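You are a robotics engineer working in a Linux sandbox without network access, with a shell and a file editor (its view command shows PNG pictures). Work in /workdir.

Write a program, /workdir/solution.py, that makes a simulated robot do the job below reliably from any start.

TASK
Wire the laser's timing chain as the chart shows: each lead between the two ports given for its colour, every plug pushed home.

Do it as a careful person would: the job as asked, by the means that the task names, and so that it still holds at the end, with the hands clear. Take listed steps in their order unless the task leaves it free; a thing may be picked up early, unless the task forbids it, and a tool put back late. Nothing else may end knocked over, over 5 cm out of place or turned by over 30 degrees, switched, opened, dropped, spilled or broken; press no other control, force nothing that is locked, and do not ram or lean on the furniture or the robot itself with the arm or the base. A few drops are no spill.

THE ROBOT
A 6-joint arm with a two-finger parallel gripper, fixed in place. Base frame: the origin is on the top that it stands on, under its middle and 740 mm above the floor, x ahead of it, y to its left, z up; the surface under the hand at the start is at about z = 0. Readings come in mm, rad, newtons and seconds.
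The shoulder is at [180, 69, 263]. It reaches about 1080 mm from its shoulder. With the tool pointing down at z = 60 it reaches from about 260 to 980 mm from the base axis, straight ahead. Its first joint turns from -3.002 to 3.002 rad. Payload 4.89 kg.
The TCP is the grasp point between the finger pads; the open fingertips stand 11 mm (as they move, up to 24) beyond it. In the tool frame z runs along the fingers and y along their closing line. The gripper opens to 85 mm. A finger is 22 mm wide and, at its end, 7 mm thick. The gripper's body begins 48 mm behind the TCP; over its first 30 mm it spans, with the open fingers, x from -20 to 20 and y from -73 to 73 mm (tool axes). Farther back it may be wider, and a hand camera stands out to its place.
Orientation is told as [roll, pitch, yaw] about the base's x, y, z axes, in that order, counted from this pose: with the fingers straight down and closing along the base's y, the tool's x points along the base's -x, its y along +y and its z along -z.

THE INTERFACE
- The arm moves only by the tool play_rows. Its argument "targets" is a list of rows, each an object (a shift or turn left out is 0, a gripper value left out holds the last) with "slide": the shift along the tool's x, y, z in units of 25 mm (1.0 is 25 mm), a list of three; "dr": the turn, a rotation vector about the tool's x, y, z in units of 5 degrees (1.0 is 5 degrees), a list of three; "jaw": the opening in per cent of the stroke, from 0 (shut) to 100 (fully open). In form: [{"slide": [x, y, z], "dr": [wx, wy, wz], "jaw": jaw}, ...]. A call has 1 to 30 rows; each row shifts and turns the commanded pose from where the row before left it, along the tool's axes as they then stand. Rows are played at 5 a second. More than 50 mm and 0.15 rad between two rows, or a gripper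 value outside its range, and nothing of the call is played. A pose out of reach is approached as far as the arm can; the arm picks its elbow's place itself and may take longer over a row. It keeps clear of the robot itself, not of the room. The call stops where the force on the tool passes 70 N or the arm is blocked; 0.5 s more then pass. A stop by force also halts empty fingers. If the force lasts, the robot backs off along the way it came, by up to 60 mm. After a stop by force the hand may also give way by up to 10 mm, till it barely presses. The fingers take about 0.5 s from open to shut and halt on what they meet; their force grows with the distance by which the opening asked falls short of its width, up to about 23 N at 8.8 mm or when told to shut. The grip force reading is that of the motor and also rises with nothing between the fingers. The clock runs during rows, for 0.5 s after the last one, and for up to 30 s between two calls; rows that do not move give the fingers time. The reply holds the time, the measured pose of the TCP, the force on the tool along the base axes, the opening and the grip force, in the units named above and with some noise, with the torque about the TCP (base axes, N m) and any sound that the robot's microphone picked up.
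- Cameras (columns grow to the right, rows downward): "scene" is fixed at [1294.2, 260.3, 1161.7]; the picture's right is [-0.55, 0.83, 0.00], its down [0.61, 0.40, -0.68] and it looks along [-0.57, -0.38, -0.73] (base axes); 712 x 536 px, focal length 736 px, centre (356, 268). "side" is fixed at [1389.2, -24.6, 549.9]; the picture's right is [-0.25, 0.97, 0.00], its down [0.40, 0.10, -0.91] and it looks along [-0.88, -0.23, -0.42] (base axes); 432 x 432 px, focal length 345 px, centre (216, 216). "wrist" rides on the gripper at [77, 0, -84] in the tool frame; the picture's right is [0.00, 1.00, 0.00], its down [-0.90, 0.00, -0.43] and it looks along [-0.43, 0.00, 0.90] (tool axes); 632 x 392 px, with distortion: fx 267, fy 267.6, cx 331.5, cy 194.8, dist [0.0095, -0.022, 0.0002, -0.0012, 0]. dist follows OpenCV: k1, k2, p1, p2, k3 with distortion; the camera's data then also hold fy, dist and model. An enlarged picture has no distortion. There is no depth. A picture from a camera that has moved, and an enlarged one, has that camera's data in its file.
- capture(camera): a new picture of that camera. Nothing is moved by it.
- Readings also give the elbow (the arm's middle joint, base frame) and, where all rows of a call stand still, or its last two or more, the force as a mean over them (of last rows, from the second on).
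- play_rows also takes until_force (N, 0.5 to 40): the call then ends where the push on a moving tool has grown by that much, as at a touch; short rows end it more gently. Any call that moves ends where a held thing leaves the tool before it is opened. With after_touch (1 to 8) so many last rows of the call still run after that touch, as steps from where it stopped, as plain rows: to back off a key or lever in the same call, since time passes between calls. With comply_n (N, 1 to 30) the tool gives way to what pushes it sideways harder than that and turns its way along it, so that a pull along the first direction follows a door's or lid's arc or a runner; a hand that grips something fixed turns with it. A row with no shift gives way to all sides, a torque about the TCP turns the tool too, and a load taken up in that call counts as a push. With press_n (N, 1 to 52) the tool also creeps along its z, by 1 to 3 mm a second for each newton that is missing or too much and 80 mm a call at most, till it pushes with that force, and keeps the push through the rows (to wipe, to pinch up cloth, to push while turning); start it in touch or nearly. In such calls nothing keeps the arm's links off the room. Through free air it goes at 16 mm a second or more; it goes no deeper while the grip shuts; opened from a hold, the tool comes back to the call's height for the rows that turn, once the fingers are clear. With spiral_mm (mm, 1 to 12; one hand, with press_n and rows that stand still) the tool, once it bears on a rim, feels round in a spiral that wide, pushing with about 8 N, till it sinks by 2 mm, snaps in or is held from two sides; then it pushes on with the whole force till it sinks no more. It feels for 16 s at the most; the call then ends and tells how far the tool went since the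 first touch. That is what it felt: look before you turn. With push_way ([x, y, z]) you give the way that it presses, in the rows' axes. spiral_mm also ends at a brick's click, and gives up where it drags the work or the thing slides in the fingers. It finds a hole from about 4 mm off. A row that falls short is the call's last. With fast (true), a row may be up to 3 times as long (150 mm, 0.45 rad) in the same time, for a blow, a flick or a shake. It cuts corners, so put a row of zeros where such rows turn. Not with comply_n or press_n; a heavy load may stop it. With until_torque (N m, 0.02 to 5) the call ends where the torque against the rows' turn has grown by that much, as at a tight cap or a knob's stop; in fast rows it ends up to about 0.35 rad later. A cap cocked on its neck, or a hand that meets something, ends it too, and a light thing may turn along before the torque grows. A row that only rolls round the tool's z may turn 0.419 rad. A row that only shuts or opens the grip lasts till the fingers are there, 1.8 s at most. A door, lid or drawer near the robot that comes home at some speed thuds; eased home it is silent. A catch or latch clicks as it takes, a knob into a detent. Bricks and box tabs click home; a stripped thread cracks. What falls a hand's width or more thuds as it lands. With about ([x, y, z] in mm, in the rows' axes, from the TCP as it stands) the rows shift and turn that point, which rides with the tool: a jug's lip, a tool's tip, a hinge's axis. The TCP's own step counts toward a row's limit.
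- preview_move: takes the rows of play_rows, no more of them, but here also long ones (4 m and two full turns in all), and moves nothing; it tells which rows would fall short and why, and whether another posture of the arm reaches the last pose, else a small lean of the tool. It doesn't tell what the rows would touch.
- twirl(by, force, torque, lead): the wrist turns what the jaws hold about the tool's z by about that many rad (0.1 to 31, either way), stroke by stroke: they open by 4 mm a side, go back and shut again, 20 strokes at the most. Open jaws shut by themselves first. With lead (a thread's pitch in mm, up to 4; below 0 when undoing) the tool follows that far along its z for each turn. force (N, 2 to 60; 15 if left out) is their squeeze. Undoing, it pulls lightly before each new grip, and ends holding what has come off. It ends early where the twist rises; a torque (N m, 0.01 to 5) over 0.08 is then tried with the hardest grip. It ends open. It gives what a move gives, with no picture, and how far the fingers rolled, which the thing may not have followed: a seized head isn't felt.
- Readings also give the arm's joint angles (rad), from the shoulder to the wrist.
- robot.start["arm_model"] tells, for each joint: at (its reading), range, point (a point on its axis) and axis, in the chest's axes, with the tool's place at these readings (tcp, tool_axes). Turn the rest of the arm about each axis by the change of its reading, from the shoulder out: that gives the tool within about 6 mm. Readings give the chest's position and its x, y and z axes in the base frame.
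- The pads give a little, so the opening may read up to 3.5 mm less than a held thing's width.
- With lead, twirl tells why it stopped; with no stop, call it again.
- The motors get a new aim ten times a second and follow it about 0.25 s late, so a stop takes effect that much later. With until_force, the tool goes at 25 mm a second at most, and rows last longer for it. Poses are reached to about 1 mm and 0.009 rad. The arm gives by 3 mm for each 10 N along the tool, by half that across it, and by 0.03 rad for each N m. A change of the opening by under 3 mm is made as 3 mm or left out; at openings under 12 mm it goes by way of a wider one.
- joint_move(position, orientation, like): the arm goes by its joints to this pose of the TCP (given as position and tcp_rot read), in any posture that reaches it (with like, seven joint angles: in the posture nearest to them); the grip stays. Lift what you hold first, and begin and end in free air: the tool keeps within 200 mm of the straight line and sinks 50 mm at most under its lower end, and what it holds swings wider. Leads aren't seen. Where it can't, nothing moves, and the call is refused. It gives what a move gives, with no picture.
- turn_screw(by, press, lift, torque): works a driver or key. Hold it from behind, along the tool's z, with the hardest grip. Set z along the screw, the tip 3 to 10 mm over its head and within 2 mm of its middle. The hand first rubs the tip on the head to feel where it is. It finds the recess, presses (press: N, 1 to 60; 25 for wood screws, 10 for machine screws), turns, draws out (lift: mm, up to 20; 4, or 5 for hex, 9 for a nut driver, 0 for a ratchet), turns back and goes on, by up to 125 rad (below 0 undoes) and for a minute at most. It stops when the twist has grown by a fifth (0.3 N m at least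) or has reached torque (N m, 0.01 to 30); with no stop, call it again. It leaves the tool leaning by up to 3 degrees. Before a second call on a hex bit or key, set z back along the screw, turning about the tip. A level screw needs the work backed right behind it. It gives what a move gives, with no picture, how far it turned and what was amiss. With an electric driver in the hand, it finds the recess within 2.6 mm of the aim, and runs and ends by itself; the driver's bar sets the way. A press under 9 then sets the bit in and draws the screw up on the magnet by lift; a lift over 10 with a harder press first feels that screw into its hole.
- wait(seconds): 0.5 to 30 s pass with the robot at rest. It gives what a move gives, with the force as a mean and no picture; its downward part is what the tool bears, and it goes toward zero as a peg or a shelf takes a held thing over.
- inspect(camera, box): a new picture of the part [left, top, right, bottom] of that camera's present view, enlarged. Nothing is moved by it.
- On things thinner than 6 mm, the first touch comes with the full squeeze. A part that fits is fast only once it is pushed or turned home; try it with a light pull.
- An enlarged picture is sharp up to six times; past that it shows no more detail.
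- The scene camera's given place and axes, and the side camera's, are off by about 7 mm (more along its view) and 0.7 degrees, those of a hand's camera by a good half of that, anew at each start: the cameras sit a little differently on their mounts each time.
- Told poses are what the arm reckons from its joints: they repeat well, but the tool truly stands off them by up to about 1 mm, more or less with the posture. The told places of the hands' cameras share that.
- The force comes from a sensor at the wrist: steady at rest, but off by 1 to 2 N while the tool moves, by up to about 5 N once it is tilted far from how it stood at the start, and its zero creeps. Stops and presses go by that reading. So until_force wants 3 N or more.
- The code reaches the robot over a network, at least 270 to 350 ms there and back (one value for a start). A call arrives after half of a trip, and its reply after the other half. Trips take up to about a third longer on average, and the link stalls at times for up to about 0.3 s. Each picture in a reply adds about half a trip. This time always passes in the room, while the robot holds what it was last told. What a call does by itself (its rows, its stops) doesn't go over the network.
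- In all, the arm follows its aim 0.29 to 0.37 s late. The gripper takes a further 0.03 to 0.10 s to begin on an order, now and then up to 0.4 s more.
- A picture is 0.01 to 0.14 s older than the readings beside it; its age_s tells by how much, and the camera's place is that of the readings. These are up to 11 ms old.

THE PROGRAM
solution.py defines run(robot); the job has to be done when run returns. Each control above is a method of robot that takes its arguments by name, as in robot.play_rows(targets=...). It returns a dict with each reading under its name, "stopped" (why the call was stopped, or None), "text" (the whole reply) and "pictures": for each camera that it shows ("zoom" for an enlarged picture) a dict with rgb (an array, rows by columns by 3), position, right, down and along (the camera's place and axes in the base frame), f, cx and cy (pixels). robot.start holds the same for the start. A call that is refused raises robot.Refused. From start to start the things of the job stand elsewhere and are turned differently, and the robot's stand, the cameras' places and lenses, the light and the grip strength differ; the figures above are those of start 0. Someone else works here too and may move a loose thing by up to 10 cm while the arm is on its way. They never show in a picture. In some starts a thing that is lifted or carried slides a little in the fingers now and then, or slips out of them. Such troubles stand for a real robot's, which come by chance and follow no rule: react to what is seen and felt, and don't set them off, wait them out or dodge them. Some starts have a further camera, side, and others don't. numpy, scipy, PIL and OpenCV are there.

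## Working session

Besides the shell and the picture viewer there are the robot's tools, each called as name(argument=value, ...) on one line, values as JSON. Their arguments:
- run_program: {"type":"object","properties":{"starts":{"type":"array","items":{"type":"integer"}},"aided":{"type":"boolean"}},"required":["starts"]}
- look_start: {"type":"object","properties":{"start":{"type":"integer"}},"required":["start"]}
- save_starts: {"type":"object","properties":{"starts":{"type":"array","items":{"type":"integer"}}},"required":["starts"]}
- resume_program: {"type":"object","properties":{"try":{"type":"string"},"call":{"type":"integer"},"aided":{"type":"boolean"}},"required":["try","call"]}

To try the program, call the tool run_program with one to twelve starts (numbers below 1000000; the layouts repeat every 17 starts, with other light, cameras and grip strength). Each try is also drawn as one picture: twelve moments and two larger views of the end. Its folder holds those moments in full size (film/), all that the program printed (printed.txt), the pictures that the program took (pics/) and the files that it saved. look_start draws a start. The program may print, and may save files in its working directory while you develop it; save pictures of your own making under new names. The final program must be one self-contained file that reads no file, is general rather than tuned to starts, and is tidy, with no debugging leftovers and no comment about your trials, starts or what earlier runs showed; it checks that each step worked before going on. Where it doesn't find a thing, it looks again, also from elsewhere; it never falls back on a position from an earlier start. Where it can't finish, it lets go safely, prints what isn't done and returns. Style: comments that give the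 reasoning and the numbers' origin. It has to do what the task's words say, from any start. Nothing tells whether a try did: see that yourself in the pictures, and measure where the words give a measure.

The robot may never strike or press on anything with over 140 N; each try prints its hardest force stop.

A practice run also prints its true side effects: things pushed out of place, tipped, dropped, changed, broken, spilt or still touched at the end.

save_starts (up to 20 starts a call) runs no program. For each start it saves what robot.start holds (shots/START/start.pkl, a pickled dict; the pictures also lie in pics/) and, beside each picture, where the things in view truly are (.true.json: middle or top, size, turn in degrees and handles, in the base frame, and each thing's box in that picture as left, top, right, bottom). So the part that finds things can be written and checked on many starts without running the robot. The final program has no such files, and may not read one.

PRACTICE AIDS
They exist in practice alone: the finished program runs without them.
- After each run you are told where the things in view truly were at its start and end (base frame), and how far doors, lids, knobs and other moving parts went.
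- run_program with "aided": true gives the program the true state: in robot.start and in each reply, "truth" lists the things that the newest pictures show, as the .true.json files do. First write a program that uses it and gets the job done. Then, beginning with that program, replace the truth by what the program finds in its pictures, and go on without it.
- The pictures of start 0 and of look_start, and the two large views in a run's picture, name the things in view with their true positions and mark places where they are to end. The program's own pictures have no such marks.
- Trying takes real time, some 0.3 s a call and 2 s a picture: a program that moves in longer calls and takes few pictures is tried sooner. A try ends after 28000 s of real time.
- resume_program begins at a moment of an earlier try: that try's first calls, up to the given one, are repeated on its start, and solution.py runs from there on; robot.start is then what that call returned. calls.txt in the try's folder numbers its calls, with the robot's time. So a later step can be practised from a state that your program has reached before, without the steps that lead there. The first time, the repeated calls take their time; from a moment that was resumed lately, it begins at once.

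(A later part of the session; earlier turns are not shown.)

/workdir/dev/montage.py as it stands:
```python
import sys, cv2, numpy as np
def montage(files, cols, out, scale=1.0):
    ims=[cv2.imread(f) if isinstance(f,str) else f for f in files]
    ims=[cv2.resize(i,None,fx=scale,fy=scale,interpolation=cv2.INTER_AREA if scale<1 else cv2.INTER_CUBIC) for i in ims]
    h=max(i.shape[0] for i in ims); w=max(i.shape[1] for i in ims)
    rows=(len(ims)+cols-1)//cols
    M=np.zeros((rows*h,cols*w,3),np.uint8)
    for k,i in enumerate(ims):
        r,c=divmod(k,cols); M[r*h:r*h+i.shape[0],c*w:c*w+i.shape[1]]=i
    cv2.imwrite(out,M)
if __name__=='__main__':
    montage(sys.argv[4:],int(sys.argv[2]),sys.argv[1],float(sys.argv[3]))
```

```bash
cd /workdir/dev; sed -n 371,730p parts/70_job.py
```

```text
            lying = exact.in_tool(self.take(pose, opening, hold.sink - 1.3, (11.0, 14.5)))
            axis = unit(lying.axis * [1, 0, 1])
            arm.held = Plug(plug.colour, lying.at(31.0) * [1, 0, 1] + 31.0 * axis, axis)
            self.awkward.pop()
            return True
        return False

    def pinches(self, plug):
        """Ways to take a plug anyhow, by its barrel or its cable, the best first: (pose, opening, skew, radius)."""
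        options = []
        spots = [(plug.at(31.0), plug.axis, PLUG_RADIUS, PLUG_RADIUS - sink) for sink in (DEEP, SHALLOW) if plug.is_seen]
        spots += [(*spot, CABLE_RADIUS, 0.7) for spot in plug.cable[1:]]
        for (index, (place, direction, radius, height)), flip, skew, tilt in itertools.product(
                enumerate(spots), (0, 180), (0, 25, -25, 50, -50), (0, 15, 30)):
            # Askew to a cable, the hand can lean away from a panel that it runs along.
            pose = Pose(place, math.atan2(direction[1], direction[0]) + deg(flip + skew), deg(tilt))
            pose = pose.putting(CORNER, place * [1, 1, 0] + UP * height - (5 if tilt else 11) * level(pose.heading))
            opening = opening_for(radius, skew)
            if opening < 45:
                cost = index + abs(skew) / 8 + tilt / 10 + flip / 180 + 250 * self.crowding(pose, opening, place, direction, radius) \
                    + sum(5 for other in self.missed if math.dist(pose.place, other.place) < 20)
                options.append((cost, pose, opening, skew, radius))
        return (option[1:] for option in sorted(options, key=lambda option: option[0]) if self.can_come_down(*option[1:3]))

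    def clearings(self, plug, port, bend):
        """Swings (angle, how much nearer) about the bend that bring a plug to where it can be taken, the best first.

        A leg that is only drawn back springs forward again. Swung aside about the bend, it stays.
        """
        fixed = [self.bench.port(other) for other in CHART[plug.colour] if other in self.bench.filled]
        earlier = [other.tip for other in self.awkward if other.colour == plug.colour]
        options = []
        for angle, nearer in grid([-100, -75, -55, -40, -28, -18, 18, 28, 40, 55, 75, 100], [0, 40]):
            moved = swung(Pose(plug.tip + nearer * unit(bend - plug.tip), plug.heading), bend, deg(angle))
            laid = Plug(plug.colour, moved.place, level(moved.heading))
            u, n, _ = self.bench.row.to_local(laid.tip)
            # The leads lay within these bounds to begin with, so the bench reaches that far.
            if -400 < u < 400 and 70 < n < 420 and all(math.dist(laid.tip, place) < 0.77 * LEAD_LENGTH for place in fixed):
                grasp = posing(HOLDS[0].plug(plug.colour), laid.tip, laid.heading)
                room = min(self.bench.distance(laid.middle), self.arm.leeway([grasp, grasp.moved(UP * 60)]).min() + 100, 140)
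                opening = min([math.dist(laid.tip, place) for place in fixed] + [200])
                cost = abs(abs(angle) - 35) / 25 + nearer / 40 - room / 25 - opening / 50 + 30 * self.clutter(laid.middle) \
                    + math.dist(laid.tip, self.bench.port(port)) / 300 + sum(2 for tip in earlier if math.dist(tip, laid.tip) < 50)
                options.append((cost, deg(angle), nearer, laid))
        options.sort(key=lambda option: option[0])
        return ([option[1:3] for option in options[:12] if any(self.grasps(option[3], port))]
                or [option[1:3] for option in options])[:6]

    def lay_out(self, plug, port):
        """Take a plug that can't go to its port as it lies, and lay it down in the open."""
        arm = self.arm
        end, direction = plug.cable[-1] if plug.cable else (plug.at(BOOT_END), plug.axis)
        bend = end - direction * (LEG - BOOT_END - 10 * len(plug.cable))
        clearings = self.clearings(plug, port, bend)
        # The hand turns along with the cable, or less where the last joint would come to its end.
        for share, (pose, opening, skew, radius) in itertools.product((1, 0.5, 0), itertools.islice(self.pinches(plug), 20)):
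            # If there is room, draw the plug out from under what lies on it; then lift it over the other leads.
            back = unit((bend - pose.place) * [1, 1, 0])
            drawn = pose.moved(50 * back + 5 * UP)
            drawn = drawn if plug.under and self.can_come_down(drawn, opening) else pose.moved(15 * UP)
            for angle, nearer in clearings:
                turn = share * (angle - deg(skew))
                goal = swung(pose.moved(nearer * back + 2 * UP, heading=turn - angle), bend, angle)
                start, lifted, above = arm.unwound([pose, drawn.moved(45 * UP), goal.moved(55 * UP)])
                if abs(above.heading - start.heading - turn) > 1 or not self.can_come_down(goal, opening):
                    continue
                way = arm.route(lifted, above)
                way = way and [drawn, lifted] + way + [goal]
                if way and arm.way_to(pose.moved(UP * 40), then=[pose] + way):
                    note("  laying", self.bench.row.to_local(pose.place).round(), "to", self.bench.row.to_local(goal.place).round(), round(math.degrees(angle)), share, "skew", skew, "r", radius, plug.under)
                    self.take(pose, opening, radius + 0.4 - pose.to_base(CORNER)[2], (radius / 2, 2 * radius + 2.5))
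                    done = arm.feel_along(way, SNAG)
                    moved = plug.in_tool(pose.moved(0, heading=-deg(skew))).in_base(arm.now)
                    self.loose = [moved if other is plug else other for other in self.loose]
                    if not done:
                        raise Mishap("the lead is caught")
                    return self.let_go()
        self.awkward += [plug] * 4  # so that any other plug is tried before this one is again
        raise Mishap("neither the plug nor its cable can be reached")

    def let_go(self):
        """Open the fingers and draw them off."""
        arm = self.arm
        opening = max(OPEN, arm.width + 6 * (arm.reading["gripper_force"] > 5))
        arm.grip(opening)
        arm.held = None
        now, along = arm.now, self.bench.row.axes[0]
        back, off = -level(now.heading), now.moved(-22 * now.axes[:, 2])
        ways = [[off, off.moved(shift)] for shift in (40 * UP + 10 * back, 40 * UP, 15 * UP + 60 * along)]
        ways += [[now.moved(60 * UP)], [off], [now.moved(-12 * now.axes[:, 2])]]
        clearance, leeway = min(arm.clearance([now], opening)[0] - 1, 3), min(arm.leeway([now])[0] - 4, 0)
        for way in ways:
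            if arm.is_clear(steps_along(now, way, 15.0, 1.0), clearance, leeway, opening) and arm.reaches(way):
                arm.move(way, step=15)
                return

    def put_down(self):
        """Lower whatever the fingers hold onto the bench, away from the panels, and let go."""
        arm, axes = self.arm, self.bench.row.axes
        now = arm.now
        if arm.width > 1 and arm.reading["gripper_force"] > 5 and now.to_base(CORNER)[2] > 15:
            out = max(130 - self.bench.row.to_local(now.place)[1], 0)
            for u, n in ((0, out), (100, out), (200, out), (0, 0)):
                over = replace(now, roll=0.0).moved([u, n, 0] @ axes)
                down = over.moved(UP * (5 - over.to_base(CORNER)[2]))
                way = arm.is_clear([over, down], 4) and arm.way_to(over, then=[down])
                if way:
                    arm.feel_along(way + [down], SNAG)
                    break
        self.let_go()

    # ---- plugging in

    def carry(self, port, lift):
        """Bring the held plug to just before its port."""
        arm = self.arm
        way = self.way_in(port, arm.held, [arm.now.moved(lift)], slack=5)
        if not way:
            raise Mishap("the port can't be reached with the plug held so")
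        if not arm.feel_along(way, SNAG):
            raise Mishap("the lead is caught" if arm.width > 11 else "the plug slipped out of the fingers")

    def see_held(self):
        """Bring the held plug's place in the hand up to date; returns the picture."""
        arm = self.arm
        if arm.width < 11:
            raise Mishap("the plug slipped out of the fingers")
        view = arm.look(around(arm.now.to_base([-16, 0, 27]), 26))
        keep("before", self, view)
        seen = fit_held(arm.held, view, self.cast)
        note("  held", ((seen.tip - arm.held.tip) @ np.array([arm.held.axis, [0, 1, 0], np.cross([0, -1, 0], arm.held.axis)]).T).round(1),
             round(math.degrees(math.asin(seen.axis[2]) - math.asin(arm.held.axis[2])), 1), round(seen.score, 2), arm.width, arm.reading["gripper_force"])
        if seen.score < 0.36:
            raise Mishap("the plug has slid out of line in the fingers")
        arm.held = seen
        return view

    def port_offset(self, view, port):
        """How far (u, n, z) this picture shows the port from its surveyed place, going by its neighbours too."""
        bench, panel, offsets = self.bench, self.bench.panel(port), []
        for other in INSTRUMENTS[bench.owner[port]][3].keys() - bench.filled:
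            place = bench.port(other)
            pixel = bench.see_port(view, other, 4) if view.shows(view.project(place), 25) else None
            if pixel is not None:
                ray = view.ray(pixel)
                offsets.append((view.place - ray * panel.to_local(view.place)[1] / (ray @ panel.axes[1]) - place) @ panel.axes.T)
        note("  ports", np.round(offsets, 1).tolist())
        return np.median(offsets + [np.zeros(3)] * (len(offsets) % 2 == 0), axis=0)

    def push(self, port, entered=False):
        """Push the held plug on, step by step. Returns whether it went home, and the tip's n at the first touch.

        In its port a plug gives by 3 mm while the force grows to 11 N, snaps in at 15 N, and is home 7.6 mm after the
        first touch. Beside the port it doesn't give.
        """
        arm, panel = self.arm, self.bench.panel(port)
        arm.rest()
        zero, step = arm.force, 1.7
        depths, forces = [panel.to_local(arm.now.to_base(arm.held.tip))[1]], [0.0]
        home, touch, roll = False, None, arm.now.roll
        tilts = [self.at_port(port, arm.held, roll, (0, depths[0], 0)).tilt]
        while depths[-1] > (touch or 0) - 11 and forces[-1] < 28 and len(depths) < 28:
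            now, aim = arm.now, max(depths[-1] - GIVE * forces[-1] - step, -PIN_END)
            tilts.append(self.at_port(port, arm.held, roll, (0, aim, 0)).tilt)
            goal = now.moved(0, tilt=tilts[-1] - tilts[-2]).putting(arm.held.tip, now.to_base(arm.held.tip) - step * panel.axes[1])
            # Two rows that stand still make the force a mean.
            arm.reading = arm.robot.play_rows(targets=rows_for(now, [goal]) + [{}, {}])
            depths.append(panel.to_local(arm.now.to_base(arm.held.tip))[1])
            forces.append((arm.force - zero) @ panel.axes[1])
            if touch is None and forces[-1] > 3.5:
                touch = depths[-1] if forces[-1] - forces[-2] > 4 else np.interp(3.5, forces[-2:], depths[-2:])
            if touch is not None:
                pushed = forces[-1] > 19 if entered else forces[-1] > 14 and touch - depths[-1] > 5.8
                home = pushed and depths[-2] - depths[-1] < 0.8
                if home or (forces[-1] > 12 and touch - depths[-1] < 1.2 and not entered):
                    break
        note("  push", home, " ".join(f"{d:.1f}/{f:.0f}" for d, f in zip(depths, forces)), ((arm.force - zero) @ panel.axes.T).round())
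        arm.move([arm.now.moved(panel.axes[1] * GIVE * max(forces[-1], 0))])
        return home, touch

    def plug_in(self, port):
        """Push the held plug home from just before its port."""
        arm, panel = self.arm, self.bench.panel(port)
        planned = arm.held
        view = self.see_held()
        if math.dist(planned.tip, arm.held.tip) > 3.5 or planned.axis @ arm.held.axis < math.cos(deg(5)):
            self.carry(port, 3 * panel.axes[1])
            view = self.see_held()
        before, offset = arm.now, self.port_offset(view, port)
        mouth = SQUEEZE[-1] if port in self.cramped else (0, 3, 0)
        # The port's mouth draws the pin in from 2 mm off.
        for aside, up in ((0, 0), (0, 0), (0, 2.2), (0, -2.2), (2.2, 0), (-2.2, 0)):
            start = self.at_port(port, arm.held, before.roll, offset + mouth + [aside, 0, up])
            arm.move([start], until_force=SNAG)
            note("  start", ((arm.now.to_base(arm.held.tip) - self.bench.port(port)) @ panel.axes.T).round(1), (offset + mouth).round(1), round(math.degrees(start.tilt - math.asin(arm.held.axis[2])), 1), self.room([start, arm.now]).round(1), arm.reading["stopped"], "short" in arm.reading["text"])
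            home, touch = self.push(port)
            if home:
                return
            out = max(4 - panel.to_local(arm.now.to_base(arm.held.tip))[1], 4)
            arm.move([start, before] if port in self.cramped else [arm.now.moved(panel.axes[1] * out)])
            view = self.see_held()
            if touch is not None:
                # The touch tells how far along the line of sight the plug is, which a picture tells least well.
                sight = unit(arm.held.tip - view.pose.to_tool(view.place)) * [1, 0, 1]
                arm.held = replace(arm.held, tip=arm.held.tip + sight * np.clip(touch / (sight @ arm.held.axis), -4, 4))
        raise Mishap("the plug doesn't go into the port")

    def stands_out(self, port):
        """How far from home the hand camera sees this port's plug: infinite if the port is empty, None if it is hidden."""
        home = self.seated(port)
        view = self.arm.look([around(home.at(5), 14), around(home.at(55), 14)])
        keep("seated", self, view, home)
        for guess in (0.0, 6.0):
            plug = fit_plug(self.seated(port, guess), [view], self.cast, np.array([4, 1, 0.4, deg(2), deg(1 + guess / 2)]))
            note("  sits", port, ((plug.tip - home.tip) @ self.bench.panel(port).axes.T).round(1), plug.score)
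            out = (home.tip - plug.tip) @ home.axis
            if plug.score[:4].mean() > 0.5 and plug.score[2] > 0.3 and out > -HOME:
                return out
        return None if self.bench.see_port(view, port, 4) is None else math.inf

    def check(self, port, limit, from_here=False):
        """What `stands_out` tells of this port. Where that is over the limit or hidden, other sides are tried."""
        arm, middle, inward = self.arm, self.seated(port).middle, self.bench.panel(port).inward
        outs = [self.stands_out(port)] if from_here else []
        for aside, elevation in ((0, 62), (-35, 55), (-65, 50), (25, 60), (-85, 40)):
            seen = [out for out in outs if out is not None]
            if seen and (seen[-1] < limit or len(seen) > 1):
                break
            if arm.travel(itertools.islice(arm.viewpoints(middle, inward + deg(aside), deg(elevation), 200, deg(8)), 50), 10):
                outs.append(self.stands_out(port))
        return min((out for out in outs if out is not None), default=None)

    def push_again(self, port, out):
        """Take a plug that stands out of its port by so much where it is, and push it on."""
        arm = self.arm
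        for hold in HOLDS:
            held = hold.plug(COLOURS[port])
            for _, (*_, home) in itertools.islice(self.docks(port, held), 1):
                pose = self.at_port(port, held, home.roll, (0, out - PIN_END, 0))
                off = pose.moved(-22 * pose.axes[:, 2])
                way = arm.is_clear([off], 2.5) and arm.way_to(off, then=[pose, home])
                if way and arm.move(way, jaw=OPEN + 3) and arm.move([pose], until_force=SNAG):
                    arm.grip(0)
                    arm.held = held
                    if arm.width > 11:
                        self.push(port, entered=True)
                    return self.let_go()

    def tend(self, port, limit, from_here=False):
        """Look at the plug in this port, and push it again if it stands out by over the limit; True if it didn't."""
        # If no side shows the port, the last push, which was felt to go home, still stands.
        first = out = self.check(port, limit, from_here) or 0.0
        for allowed in (limit, HOME):
            if allowed < out < math.inf:
                self.bench.filled.remove(port)
                self.push_again(port, out)
                self.bench.filled.add(port)
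                out = self.check(port, HOME, from_here=True) or 0.0
        self.proud.discard(port)
        if out == math.inf:
            self.bench.filled.remove(port)
        elif out > HOME:
            self.proud.add(port)
        return first <= limit

    def connect(self, plug, port):
        if not self.pick(plug, port):
            self.failures[plug.colour] += 0.5
            return self.lay_out(plug, port)
        self.loose.remove(plug)
        self.carry(port, 55 * UP)
        try:
            self.plug_in(port)
        except Mishap:
            # The fingers may have slid off a plug that the port holds.
            self.put_down()
            if self.check(port, HOME) in (None, math.inf):
                raise
        else:
            self.let_go()
        self.bench.filled.add(port)
        self.tend(port, HOME, from_here=True)
        if port not in self.bench.filled:
            raise Mishap("the plug doesn't stay in its port")

    def wire(self):
        """Fill the ports that can be filled."""
        row = self.bench.row
        lookouts = [(row.to_base([u, n, 0]), elevation) for u, n, elevation in LOOKOUTS]
        unsearched = list(lookouts)
        while any(map(self.open_ports, CHART)):
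            choice = self.choose()
            # A begun lead's other plug is sought at once, before more leads lie on it.
            missing = [colour for colour in CHART if len(self.open_ports(colour)) in ((1,) if choice else (1, 2))
                       and all(plug.colour != colour for plug in self.loose)]
            if missing and unsearched:
                self.look_down(*unsearched.pop(0))
                continue
            if stand_ins := list(filter(None, map(self.lost_end, missing))):
                self.loose += stand_ins
                self.awkward += stand_ins
                continue
            if not choice:
                return
            plug, port = choice
            stale = plug.view not in self.recent
            if stale or all(math.dist(plug.at(70.0), spot) > 100 for spot in self.spots):
                self.look_down(plug.at(70.0))
                self.loose = [other for other in self.loose if not (stale and other is plug)]
                continue
            note("==", plug.colour, port, row.to_local(plug.middle)[:2].round(), round(math.degrees(wrap(plug.heading - row.inward))), round(plug.score, 2), plug.under or "")
            unsearched = list(lookouts)
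            try:
                self.connect(plug, port)
            except Mishap as mishap:
                print(f"{plug.colour} lead to {port}: {mishap}")
                self.failures[plug.colour] += 1
                self.recent, self.spots = [], []
                self.put_down()
                unsearched.insert(0, (self.arm.now.place, 85))

    def run(self):
        self.arm.grip(OPEN)
        for u, n, elevation in LOOKOUTS[:4]:
            self.look_down(self.bench.row.to_base([u, n, 0]), elevation)
        self.plan_order()
        # Work on one lead may draw another's plug out, so all are looked at again until none has needed a hand.
        for limit in (SNUG, HOME, HOME, HOME):
            self.wire()
            if all([self.tend(port, limit) for port in self.bench.owner if port in self.bench.filled]):
                return

    def withdraw(self):
        """Take the hand up over the open bench."""
        row = self.bench.row
        self.arm.travel(Pose(row.to_base([u, n, 250]), row.inward) for u, n in ((0, 200), (100, 150), (100, 300)))


def run(robot):
    arm = Arm(robot)
    try:
        job = Job(arm, survey(arm))
    except Unfinished as reason:
        print(f"Not done: no lead is wired, as {reason}.")
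        return
    try:
        job.run()
    except robot.Refused as refusal:
        print(f"The robot refused a step: {refusal}")
        job.put_down()
    job.withdraw()
    missing = [port for port in COLOURS if port not in job.bench.filled - job.proud]
    print(f"Not done: no plug is home in {', '.join(missing)}." if missing else "All twelve plugs are home.")
```

```bash
cd /workdir/dev; cat harness.py; cat n.sh; cat t33.py; cat t28.py; cat replay.py; ls /workdir/runs | tail -25
```

```text
# ===================== development harness (not part of the final program) =====================
import pickle as _pickle, time as _time
np.set_printoptions(precision=2, suppress=True, linewidth=200)
class _Recorder:
    def __init__(self, robot):
        self._r = robot; self.Refused = robot.Refused; self.start = robot.start; self.calls = 0
        self._f = open('log.pkl', 'wb'); self._put('start', {}, robot.start)
    def _put(self, name, kw, rep):
        if isinstance(rep, dict):
            rep = dict(rep)
            rep['pictures'] = {k: dict(v, rgb=cv2.imencode('.webp', v['rgb'], [cv2.IMWRITE_WEBP_QUALITY, 97])[1]) for k, v in rep.get('pictures', {}).items()}
        _pickle.dump((name, kw, rep), self._f); self._f.flush()
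    def __getattr__(self, name):
        def call(**kw):
            try: rep = getattr(self._r, name)(**kw)
            except self.Refused as e:
                self._put(name, kw, str(e)); print('REFUSED', name, e); raise
            self.calls += 1
            self._put(name, kw, rep)
            return rep
        return call
_real_run = run
def run(robot):
    t = _time.time(); c = _time.process_time()
    try: _real_run(_Recorder(robot))
    finally: print('real %.0f s, cpu %.0f s' % (_time.time() - t, _time.process_time() - c))
_R=[None]
_init=_Recorder.__init__
def _init2(self,robot): _init(self,robot); _R[0]=self
_Recorder.__init__=_init2
_notes=open('notes.txt','w')
def note(*a,level=1):
    _notes.write('[%d] '%_R[0].calls+' '.join(str(x) for x in a)+'\n'); _notes.flush()
_print=print
def print(*a): note('!!',*a); _print(*a)
_kept=open('kept.pkl','wb')
def keep(tag,job,view,plug=None):
    p=plug or job.arm.held or Plug('red',UP,UP)
    _pickle.dump((tag,_R[0].calls,job.cast,dict(colour=p.colour,tip=p.tip,axis=p.axis),vars(view)|{'leads':None,'filled':set(job.bench.filled),'pose':vars(getattr(view,'pose',job.arm.now)),'rgb':cv2.imencode('.webp',view.rgb,[cv2.IMWRITE_WEBP_QUALITY, 101 if tag!='down' else 100])[1]},
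        {k:vars(f) for k,f in job.bench.frames.items()},job.bench.port_height),_kept); _kept.flush()
#!/bin/bash
grep -v -e "  ports" -e "  push True" -e "  held" -e "  sits" -e "  measured" /workdir/runs/$1/notes.txt | cut -c1-190 | awk '{ if ($2=="hold") {printf " | %s %s %s %s %s", $3,$4,$5,$6,$7} else printf "\n%s", $0 }' | sed -e 's/Hold(tilt=//' -e 's/back=//' -e 's/sink=//'; echo
from t32 import *
import logs
class R: start=logs.read('035_start39')[0][2]
arm=Arm(R)
def joints(w):
    axes=w.told_axes.T@arm.camera_axes; pose=Pose.of(w.told_place-axes@arm.camera_place,axes); k=Links(arm,[pose])
    side=k.side[0]; return [(arm.pivot,UP),(k.shoulder[0],side),(k.elbow[0],side),(k.fourth[0],side),(k.fifth[0],unit(k.wrist[0]-k.fifth[0])),(k.wrist[0],k.axes[0][:,2])],pose
def fit2(d,js,first=0,pose=1e-5,hs=0.5,glob=0):
    b,V=setup(d); V=V[first:]; names=list(b.frames); J=[joints(w)[0] for w,_ in V]
    x0=np.concatenate([np.zeros(6),[40]]+[[f.x,f.y,f.turn] for f in b.frames.values()]+[np.zeros(6),np.zeros(3*len(V))])
    sp=np.concatenate([[deg(.4)]*3,[4,4,10],[hs]]+[[20,20,.1]]*4+[np.radians(js)+1e-9,np.full(3*len(V),pose)])
    def m(x):
        b.port_height=x[6]; b.frames={n:Frame(*x[7+3*i:10+3*i]) for i,n in enumerate(names)}; out=[]
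        for i,(w,s) in enumerate(V):
            w.correct(x[:6]); rot=sum(a*dq for (p,a),dq in zip(J[i],x[19:25])); sh=sum(np.cross(a*dq,w.place-p) for (p,a),dq in zip(J[i],x[19:25]))
            w.place=w.place+sh+x[25+3*i:28+3*i]; w.axes=w.axes@Rotation.from_rotvec(rot).as_matrix().T
            for p,px in s: P=b.port(p); out.append((w.project(P)-px)/w.scale(P))
        return np.array(out)
    r=least_squares(lambda x:np.append(m(x).ravel()/0.1,(x-x0)/sp),x0,x_scale=sp)
    x=r.x; return x,np.sqrt((m(x)**2).sum(1).mean())
if __name__=='__main__':
  for run in ['035_start39','029_start361','035_start22','027_start181','034_start41']:
    for js in ([0,.1,.1,.1,.1,0],[0,.5,.5,.5,.5,0]):
        x,r=fit2(D[run],js); print(run,np.degrees(x[:3]),x[3:7].round(1),x[10:12].round(1),np.degrees(x[19:25]),'rms %.2f'%r)
"""replay the survey of logged runs offline (same code -> same calls)"""
import sys, sol, logs, cv2, numpy as np, math
from sol import *
np.set_printoptions(precision=1,suppress=True,linewidth=220)
sol.note=lambda *a: print(*a); sol.keep=lambda *a: None
class Replay:
    class Refused(Exception): pass
    def __init__(s,run):
        s.L=logs.read(run,False)[:90]; s.i=0; s.start=s.dec(s.L[0][2])
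    def dec(s,rep):
        rep=dict(rep); rep['pictures']={k:dict(v,rgb=cv2.imdecode(v['rgb'],1)) for k,v in rep.get('pictures',{}).items()}; return rep
    def __getattr__(s,name):
        def call(**kw):
            s.i+=1; n,k,rep=s.L[s.i]; assert n==name,(s.i,n,name); return s.dec(rep)
        return call
if __name__=='__main__':
  for run in sys.argv[1:]:
    R=Replay(run); arm=Arm(R); adj=Bench.adjust
    def a(self,S):
        e,m=adj(self,S); print(run,R.i,len(S),np.degrees(e[:3]).round(2),e[3:],round(self.port_height,1),'rms %.2f'%np.sqrt((m**2).mean()),[f'{p}:{x:.1f}' for (_,p,_),x in zip(S,m) if x>0.8]); a.S=S; return e,m
    Bench.adjust=a
    try: b=survey(arm)
    except Exception as e: print(repr(e))
    Bench.adjust=adj
    vs=list({id(v):v for v,_,_ in a.S}.values()); print([[p for v,p,_ in a.S if v is w] for w in vs]); print({k:(round(f.x,1),round(f.y,1),round(math.degrees(f.turn),1)) for k,f in arm.bench.frames.items()})
"""offline job state at a call of a run"""
from kept import *
import sol, logs
sol.note=lambda *a: print(*a); sol.keep=lambda *a: None
class Fake:
    class Refused(Exception): pass
    def preview_move(self,**k): return {}
def state(run,call):
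    L=logs.read(run); R=Fake(); R.start=L[0][2]
    arm=Arm(R); arm.reading=next(rep for n,kw,rep in L[call::-1] if isinstance(rep,dict) and 'position' in rep)
    ks=[k for k in load(run) if k['tag']=='down' and k['call']<=call]
    arm.bench=ks[-1]['bench']; job=Job(arm,arm.bench); job.cast=ks[-1]['cast']; job.plan_order(); arm.bench.filled=set(ks[-1]['view'].filled)
    for k in ks[-6:]:
        v=k['view']; v.leads=mark_leads(v,job.cast,{COLOURS[p] for p in v.filled}); job.views.insert(0,v)
    v=job.views[0]; job.recent=[v]
    found=[p for p in find_plugs(v,job.bench,job.cast) if p.score>0.7 and not job.is_seated(p)]
    for plug in found:
        plug.cable=trace_cable(plug,job.cast); plug.under=lying_across(plug,[plug.at(COLLAR_END+2),plug.at(BOOT_END)]+[p for p,_ in plug.cable])
    job.loose=found
    return job
def first_state(run):
    L=logs.read(run); R=Fake(); R.start=L[0][2]; arm=Arm(R)
    ks=[k for k in load(run) if k['tag']=='down'][:4]
    arm.bench=ks[0]['bench']; job=Job(arm,arm.bench); job.cast=ks[0]['cast']
    arm.travel=lambda *a,**k: True; R.inspect=lambda **k: {'pictures':{'zoom':None}}
    V=sol.View
    for k in ks:
        sol.View=lambda *a: k['view']; job.look_down(UP)
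    sol.View=V; n=sol.note; sol.note=lambda *a: None; job.plan_order(); sol.note=n
    return job
031_start1000
031_start1001
031_start1002
031_start1003
031_start1004
031_start1005
031_start1006
031_start1007
031_start1008
031_start1009
032_start7
033_start24
034_start24
034_start41
034_start7
035_start1007
035_start1008
035_start22
035_start39
035_start53
035_start55
035_start58
035_start70
035_start72
035_start75
```

```bash
cd /workdir/dev; grep -n "white" /workdir/runs/035_start58/notes.txt | cut -c1-170 | head -40; echo; awk '/== white E/{f=1} f' /workdir/runs/035_start58/notes.txt | cut -c1-230 | head -50
```

```text
74:[312] == white E [-151.  321.] 114 0.88 {'orange'}
96:[384] !! white lead to E: the plug has slid out of line in the fingers
97:[388] == white E [-150.  387.] 126 0.87 
105:[422] == white CH 2 [-82.  27.] 12 0.83 
107:[428] !! white lead to CH 2: the lead is caught
108:[433] == white CH 2 [-117.   19.] -30 0.71 
110:[439] !! white lead to CH 2: the lead is caught
111:[444] == white CH 2 [-106.  134.] -141 0.76 
113:[447] !! white lead to CH 2: the fingers shut to 2.5 mm
114:[451] == white CH 2 [-107.  129.] 39 0.82 
116:[455] !! white lead to CH 2: the plug is not where it was seen
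117:[459] == white CH 2 [-140.  165.] -132 0.79 
119:[464] !! white lead to CH 2: the plug is not where it was seen
120:[469] == white CH 2 [-104.  126.] 39 0.85 {'orange'}
122:[472] !! white lead to CH 2: the fingers shut to 2.5 mm
123:[476] == white CH 2 [-136.  158.] -135 0.8 
125:[481] !! white lead to CH 2: the plug is not where it was seen
126:[486] == white CH 2 [-137.  159.] -135 0.82 
128:[489] !! white lead to CH 2: the fingers shut to 2.9 mm
129:[493] == white CH 2 [-144.  169.] -132 0.74 
131:[496] !! white lead to CH 2: the fingers shut to 2.9 mm
132:[500] == orange MONITOR [-66. 204.] 108 0.93 {'white', 'blue'}
133:[500]   laying [-107.  192.   27.] to [-154.  281.   29.] 28 1 skew 0 r 2.0 {'white', 'blue'}
134:[509] == orange MONITOR [-80. 219.] 84 0.91 {'white'}
135:[509]   laying [-123.  224.   25.] to [-168.  311.   27.] 28 1 skew 0 r 2.0 {'white'}
136:[518] == orange MONITOR [-121.  329.] 114 0.96 {'white'}
144:[552] == orange CH 1 [-198.  242.] 153 0.95 {'white', 'blue'}

[312] == white E [-151.  321.] 114 0.88 {'orange'}
[318]   measured [392.7  16.3   6.8] 0.3 2 [1.   1.   0.81 1.   0.92 1.   1.  ]
[318]   hold Hold(tilt=8, back=44, sink=5.5) 0 0
[324]   held [  1.8  -1.  -10.6] 24.2 0.43 12.7 40.5
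[326]   held [ 0.8  0.2 -4.9] 14.7 0.41 12.7 40.4
[326]   ports []
[327]   start [-0.1  3.2 -0.5] [0. 3. 0.] 0.0 [5. 5.] None False
[338]   push False 3.5/0 1.5/0 -0.1/0 -1.7/-0 -3.8/-0 -5.3/-0 -7.5/0 -8.6/0 -8.7/4 -8.9/11 -9.1/15 [-0. 15. -1.]
[341]   held [ 0.1 -0.1 -2.4] 9.1 0.37 12.7 40.4
[342]   start [-0.5  3.3  0.1] [0. 3. 0.] 0.0 [3.  3.3] None False
[352]   push False 3.4/0 1.6/0 -0.4/0 -1.7/1 -3.9/0 -5.4/1 -7.0/2 -7.1/5 -7.3/11 -8.0/15 [-0. 15. -2.]
[355]   held [ 0.   0.1 -0.1] 0.0 0.37 12.7 40.9
[356]   start [0.2 3.1 1.8] [0. 3. 0.] 0.0 [5. 5.] None False
[364]   push False 3.1/0 1.6/-0 -0.4/-0 -1.8/0 -3.6/1 -3.7/4 -3.9/11 -4.3/14 [-0. 14. -2.]
[367]   held [-0.  -0.2  0.2] -0.4 0.37 12.7 41.5
[368]   start [ 0.6  4.5 -2.3] [0. 3. 0.] 0.0 [2.6 2.3] None False
[375]   push False 4.4/0 2.3/1 0.8/1 -0.2/0 -0.5/7 -0.7/11 -1.6/15 [ 0. 15. -2.]
[378]   held [ 0.2 -0.2  2.8] -9.4 0.35 12.7 40.9
[382]   sits E [ 0.7 -2.4  0.1] [0.27 0.   0.46 0.33 0.   0.   0.  ]
[382]   sits E [0.7 7.2 0.3] [0.09 0.18 0.   0.   0.08 0.14 0.43]
[384]   sits E [-1.4 -2.3  0.4] [0.09 0.09 0.46 0.08 0.   0.14 0.  ]
[384]   sits E [-0.9  5.1 -0.7] [0.18 0.09 0.   0.17 0.15 0.   0.  ]
[384] !! white lead to E: the plug has slid out of line in the fingers
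[388] == white E [-150.  387.] 126 0.87 
[392]   measured [393.4  81.4   7.4] 0.1 2 [1.   1.   0.85 1.   0.88 1.   1.  ]
[394]   hold Hold(tilt=14, back=38, sink=5.5) 0 0
[402]   held [ 0.4 -1.2 -0.7] 1.1 0.56 12.7 40.3
[402]   ports [[0.0, 0.0, 0.5]]
[403]   start [-0.9  3.1  1. ] [0.  3.  0.5] 0.0 [5. 5.] None False
[414]   push True 3.2/0 1.1/0 0.0/2 -0.9/4 -1.9/7 -2.9/8 -3.5/11 -4.2/14 -8.0/10 -8.4/12 -8.4/16 [ 0. 16.  2.]
[418]   sits E [ 0.1 -0.1  0.8] [1.   1.   1.   1.   0.85 0.86 0.86]
[422] == white CH 2 [-82.  27.] 12 0.83 
[422]   laying [-114.   90.   27.] to [-111.  306.   29.] 75 1 skew -50 r 2.0 set()
[428] !! white lead to CH 2: the lead is caught
[433] == white CH 2 [-117.   19.] -30 0.71 
[433]   laying [-118.  123.   27.] to [-92. 288.  29.] 75 1 skew 0 r 2.0 set()
[439] !! white lead to CH 2: the lead is caught
[444] == white CH 2 [-106.  134.] -141 0.76 
[444]   laying [-105.  133.   27.] to [-178.  114.   29.] 18 1 skew 0 r 6.5 set()
[447] !! white lead to CH 2: the fingers shut to 2.5 mm
[451] == white CH 2 [-107.  129.] 39 0.82 
[455]   measured [ 440.7 -181.1   25.3] -5.7 2 [0.86 0.23 0.12 0.42 0.08 0.14 0.  ]
[455] !! white lead to CH 2: the plug is not where it was seen
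[459] == white CH 2 [-140.  165.] -132 0.79 
[464]   measured [ 403.8 -135.1   17.1] -5.6 2 [0.18 0.45 0.08 0.62 0.23 0.21 0.21]
[464] !! white lead to CH 2: the plug is not where it was seen
[469] == white CH 2 [-104.  126.] 39 0.85 {'orange'}
[469]   laying [-105.  127.   25.] to [-156.  283.   27.] 100 1 skew 0 r 6.5 {'orange'}
[472] !! white lead to CH 2: the fingers shut to 2.5 mm
[476] == white CH 2 [-136.  158.] -135 0.8 
```

```bash
cd /workdir/dev; cat t32.py; cat kept.py; cat downs.py; cat pic.py; cat t29.py
```

```text
from kept import *
D=pickle.load(open('t31.pkl','rb')); seen=set()
def setup(d):
    b=Bench(Frame(0,0,0)); b.frames={k:Frame(**x) for k,x in d['frames'].items()}; V=[]
    for v,s in d['S']:
        w=View.__new__(View); w.__dict__.update(v); V.append((w,s))
    return b,V
def fit(d,extra,first=4,pose=None,hs=0.5):
    b,V=setup(d); V=V[first:]; names=list(b.frames)
    x0=np.concatenate([np.zeros(6),[39.4]]+[[f.x,f.y,f.turn] for f in b.frames.values()]+[np.zeros(2),np.zeros(3*len(V))])
    sp=np.concatenate([[deg(.4)]*3,[4,4,10],[hs]]+[[20,20,.1]]*4+[[0.02 if 'f' in extra else 1e-7,0.02 if 'a' in extra else 1e-7],np.full(3*len(V),pose or 1e-5)])
    f0=[w.focal.copy() for w,_ in V]
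    def m(x):
        b.port_height=x[6]; b.frames={n:Frame(*x[7+3*i:10+3*i]) for i,n in enumerate(names)}; out=[]
        for i,(w,s) in enumerate(V):
            w.correct(x[:6]); w.focal=f0[i]*(1+x[19])*[1,1+x[20]]; w.place=w.place+x[21+3*i:24+3*i]
            for p,px in s: P=b.port(p); out.append((w.project(P)-px)/w.scale(P))
        return np.array(out)
    r=least_squares(lambda x:np.append(m(x).ravel()/(0.1 if pose else 0.3),(x-x0)/sp),x0,x_scale=sp)
    x=r.x; return x,np.sqrt((m(x)**2).sum(1).mean()),x[21:].reshape(-1,3)
if __name__=='__main__':
  for run in ['035_start39','029_start361','035_start22','027_start181','034_start41']:
    for extra,first,pose,hs in (('',4,None,.5),('',0,None,.5),('f',0,None,.5),('fa',0,None,.5),('',0,0.4,.3),('',0,0.4,.05)):
        x,r,sh=fit(D[run],extra,first,pose,hs); print(run,extra,first,pose,np.degrees(x[:3]),x[3:7].round(1),x[10:12].round(1),(x[19:21]*100).round(2),'rms %.2f'%r,'%.2f'%np.sqrt((sh**2).mean()))
import sys; sys.path.insert(0,'/workdir/dev')
from sol import *
import pickle, glob
np.set_printoptions(precision=2,suppress=True,linewidth=200)
def load(pattern):
    out=[]
    for d in sorted(glob.glob('/workdir/runs/'+pattern)):
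        with open(d+'/kept.pkl','rb') as f:
            while True:
                try: tag,call,cast,p,v,frames,ph=pickle.load(f)
                except Exception: break
                w=View.__new__(View); w.__dict__.update(v); w.rgb=cv2.imdecode(v['rgb'],1); w.pose=Pose(**v['pose'])
                b=Bench(Frame(0,0,0)); b.frames={k:Frame(**x) for k,x in frames.items()}; b.port_height=ph
                out.append(dict(run=d.split('/')[-1],tag=tag,call=call,cast=cast,plug=Plug(**p),view=w,bench=b))
    return out
"""downs.py run a b [cols scale]: the pictures from above between these calls, with findings"""
from kept import *
from montage import montage
run,a,b=sys.argv[1],int(sys.argv[2]),int(sys.argv[3]); cols=int(sys.argv[4]) if len(sys.argv)>4 else 3; sc=float(sys.argv[5]) if len(sys.argv)>5 else 0.9
ims=[]
for k in load(run):
    if k['tag']=='down' and a<=k['call']<=b:
        v=k['view']; im=v.rgb[...,::-1].copy(); k['bench'].filled=v.filled
        for p in find_plugs(v,k['bench'],k['cast']):
            q=v.project(p.at(np.array([0,29.]))).round().astype(int); cv2.line(im,tuple(q[0]),tuple(q[1]),(255,0,255),1); cv2.putText(im,f'{p.colour[0]}{p.score:.2f}',tuple(q[0]),0,0.5,(0,255,255),1)
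        im=cv2.resize(im,None,fx=sc,fy=sc,interpolation=cv2.INTER_AREA); cv2.putText(im,str(k['call']),(4,16),0,0.5,(255,0,255),1); ims.append(im)
montage(ims[:12],cols,'/workdir/dev/m1.png'); print(len(ims))
"""pic.py cols scale run:call ...  -> montage of the last picture taken at or before each call"""
import sys; sys.path.insert(0,'/workdir/dev')
import logs, cv2, numpy as np
from montage import montage
cols,scale=int(sys.argv[1]),float(sys.argv[2]); cache={}; ims=[]; run=None
for a in sys.argv[3:]:
    if ':' in a: run,a=a.split(':')
    if run not in cache: cache[run]=[e for e in logs.read(run,False) if not isinstance(e[2],str)]
    L=cache[run]; i=min(int(a),len(L)-1)
    while not L[i][2].get('pictures'): i-=1
    im=cv2.imdecode(list(L[i][2]['pictures'].values())[0]['rgb'],1)[...,::-1].copy()
    im=cv2.resize(im,None,fx=scale,fy=scale,interpolation=cv2.INTER_AREA)
    cv2.putText(im,f'{run[4:]}:{i}',(4,16),0,0.5,(255,0,255),1); ims.append(im)
montage(ims,cols,'/workdir/dev/m1.png')
from t28 import *
R=Replay('035_start55'); 
gs=[guess_row(View(p)) for n,p in R.start['pictures'].items() if n!='wrist']; print(gs)
row=max(gs,key=lambda g:g[1])[0]; b=Bench(row); v=View(R.dec(R.L[2][2])['pictures']['zoom'])
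rings=find_rings(v,row,(-520,200),(-20,100)); T=Frame(170,-601,deg(-45))
for p,s in rings[:20]: print(p.round(),round(s,2),T.to_local(v.at_height(p,40)))
print(b.fit_row(v),b.row,T.to_local([b.row.x,b.row.y,0]))
```

```bash
cd /workdir/dev; python3 pic.py 3 0.75 035_start58:317 324 326 341 378 402
```

```text
(no output)
```

View /workdir/dev/m1.png

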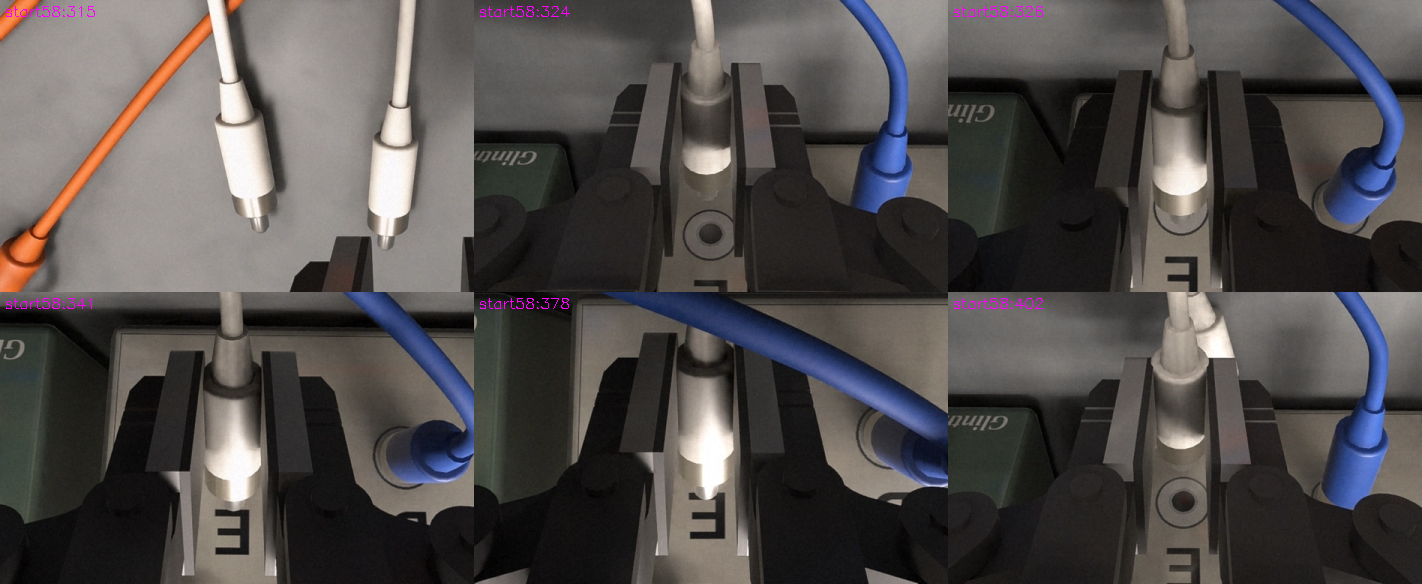

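```bash
cd /workdir/dev; python3 downs.py 035_start58 419 470 4 0.58; ./n.sh 035_start70 | awk '/white CH 2/{f=1} f' | head -24; grep costs /workdir/runs/035_start70/notes.txt /workdir/runs/035_start53/notes.txt /workdir/runs/031_start1005/notes.txt
```

```text
7
[265] == white CH 2 [-15. 369.] 108 0.91  | 8, 44, 5.5) 0 0
[291] !! white lead to CH 2: the port can't be reached with the plug held so
[297] == white CH 2 [-185.  108.] -51 0.85 
[298]   laying [-152.  135.   25.] to [-175.  222.   27.] -28 1 skew 0 r 2.0 set()
[308] == white CH 2 [-219.  216.] -99 0.83  | 8, 44, 5.5) 0 0
[321] !! white lead to CH 2: the lead is caught
[327] == white CH 2 [-185.  108.] -51 0.8 
[328]   laying [-152.  135.   25.] to [-187.  211.   27.] -28 1 skew 0 r 2.0 set()
[338] == white CH 2 [-233.  204.] -93 0.81  | 8, 44, 5.5) 0 0
[351] !! white lead to CH 2: the lead is caught
[357] == white CH 2 [-184.  115.] -48 0.76 
[357]   laying [-152.  143.   25.] to [-164.  205.   27.] -18 1 skew 0 r 2.0 set()
[366] == white CH 2 [-216.  184.] -96 0.8  | 8, 44, 5.5) 0 0
[390] !! white lead to CH 2: the port can't be reached with the plug held so
[396] == white CH 2 [-188.  116.] -51 0.82 
[396]   laying [-154.  142.   25.] to [-162.  207.   27.] -18 1 skew 0 r 2.0 set()
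[405] == white CH 2 [-219.  184.] -99 0.8  | 8, 44, 5.5) 0 0
[427] !! white lead to CH 2: the port can't be reached with the plug held so
[433] == white CH 2 [-191.  115.] -51 0.82 
[433]   laying [-157.  142.   25.] to [-164.  207.   27.] -18 1 skew 0 r 2.0 set()
[442] == white CH 2 [-206.  191.] -90 0.85  | 8, 44, 5.5) 0 0
[464] !! white lead to CH 2: the port can't be reached with the plug held so
[470] == white CH 2 [-191.  116.] -51 0.82 
[470]   laying [-157.  143.   25.] to [-167.  208.   27.] -18 1 skew 0 r 2.0 set()
/workdir/runs/035_start70/notes.txt:[36] costs {'TRIG': 13.1, 'CH 2': 8.5, 'MONITOR': 1.0, 'CH 1': 3.0} {'CH 2': {'TRIG'}}
/workdir/runs/035_start53/notes.txt:[36] costs {'TRIG': 13.1, 'CH 2': 8.0, 'MONITOR': 1.0, 'CH 1': 3.0} {'CH 2': {'TRIG'}}grep: /workdir/runs/031_start1005/notes.txt: No such file or directory
```

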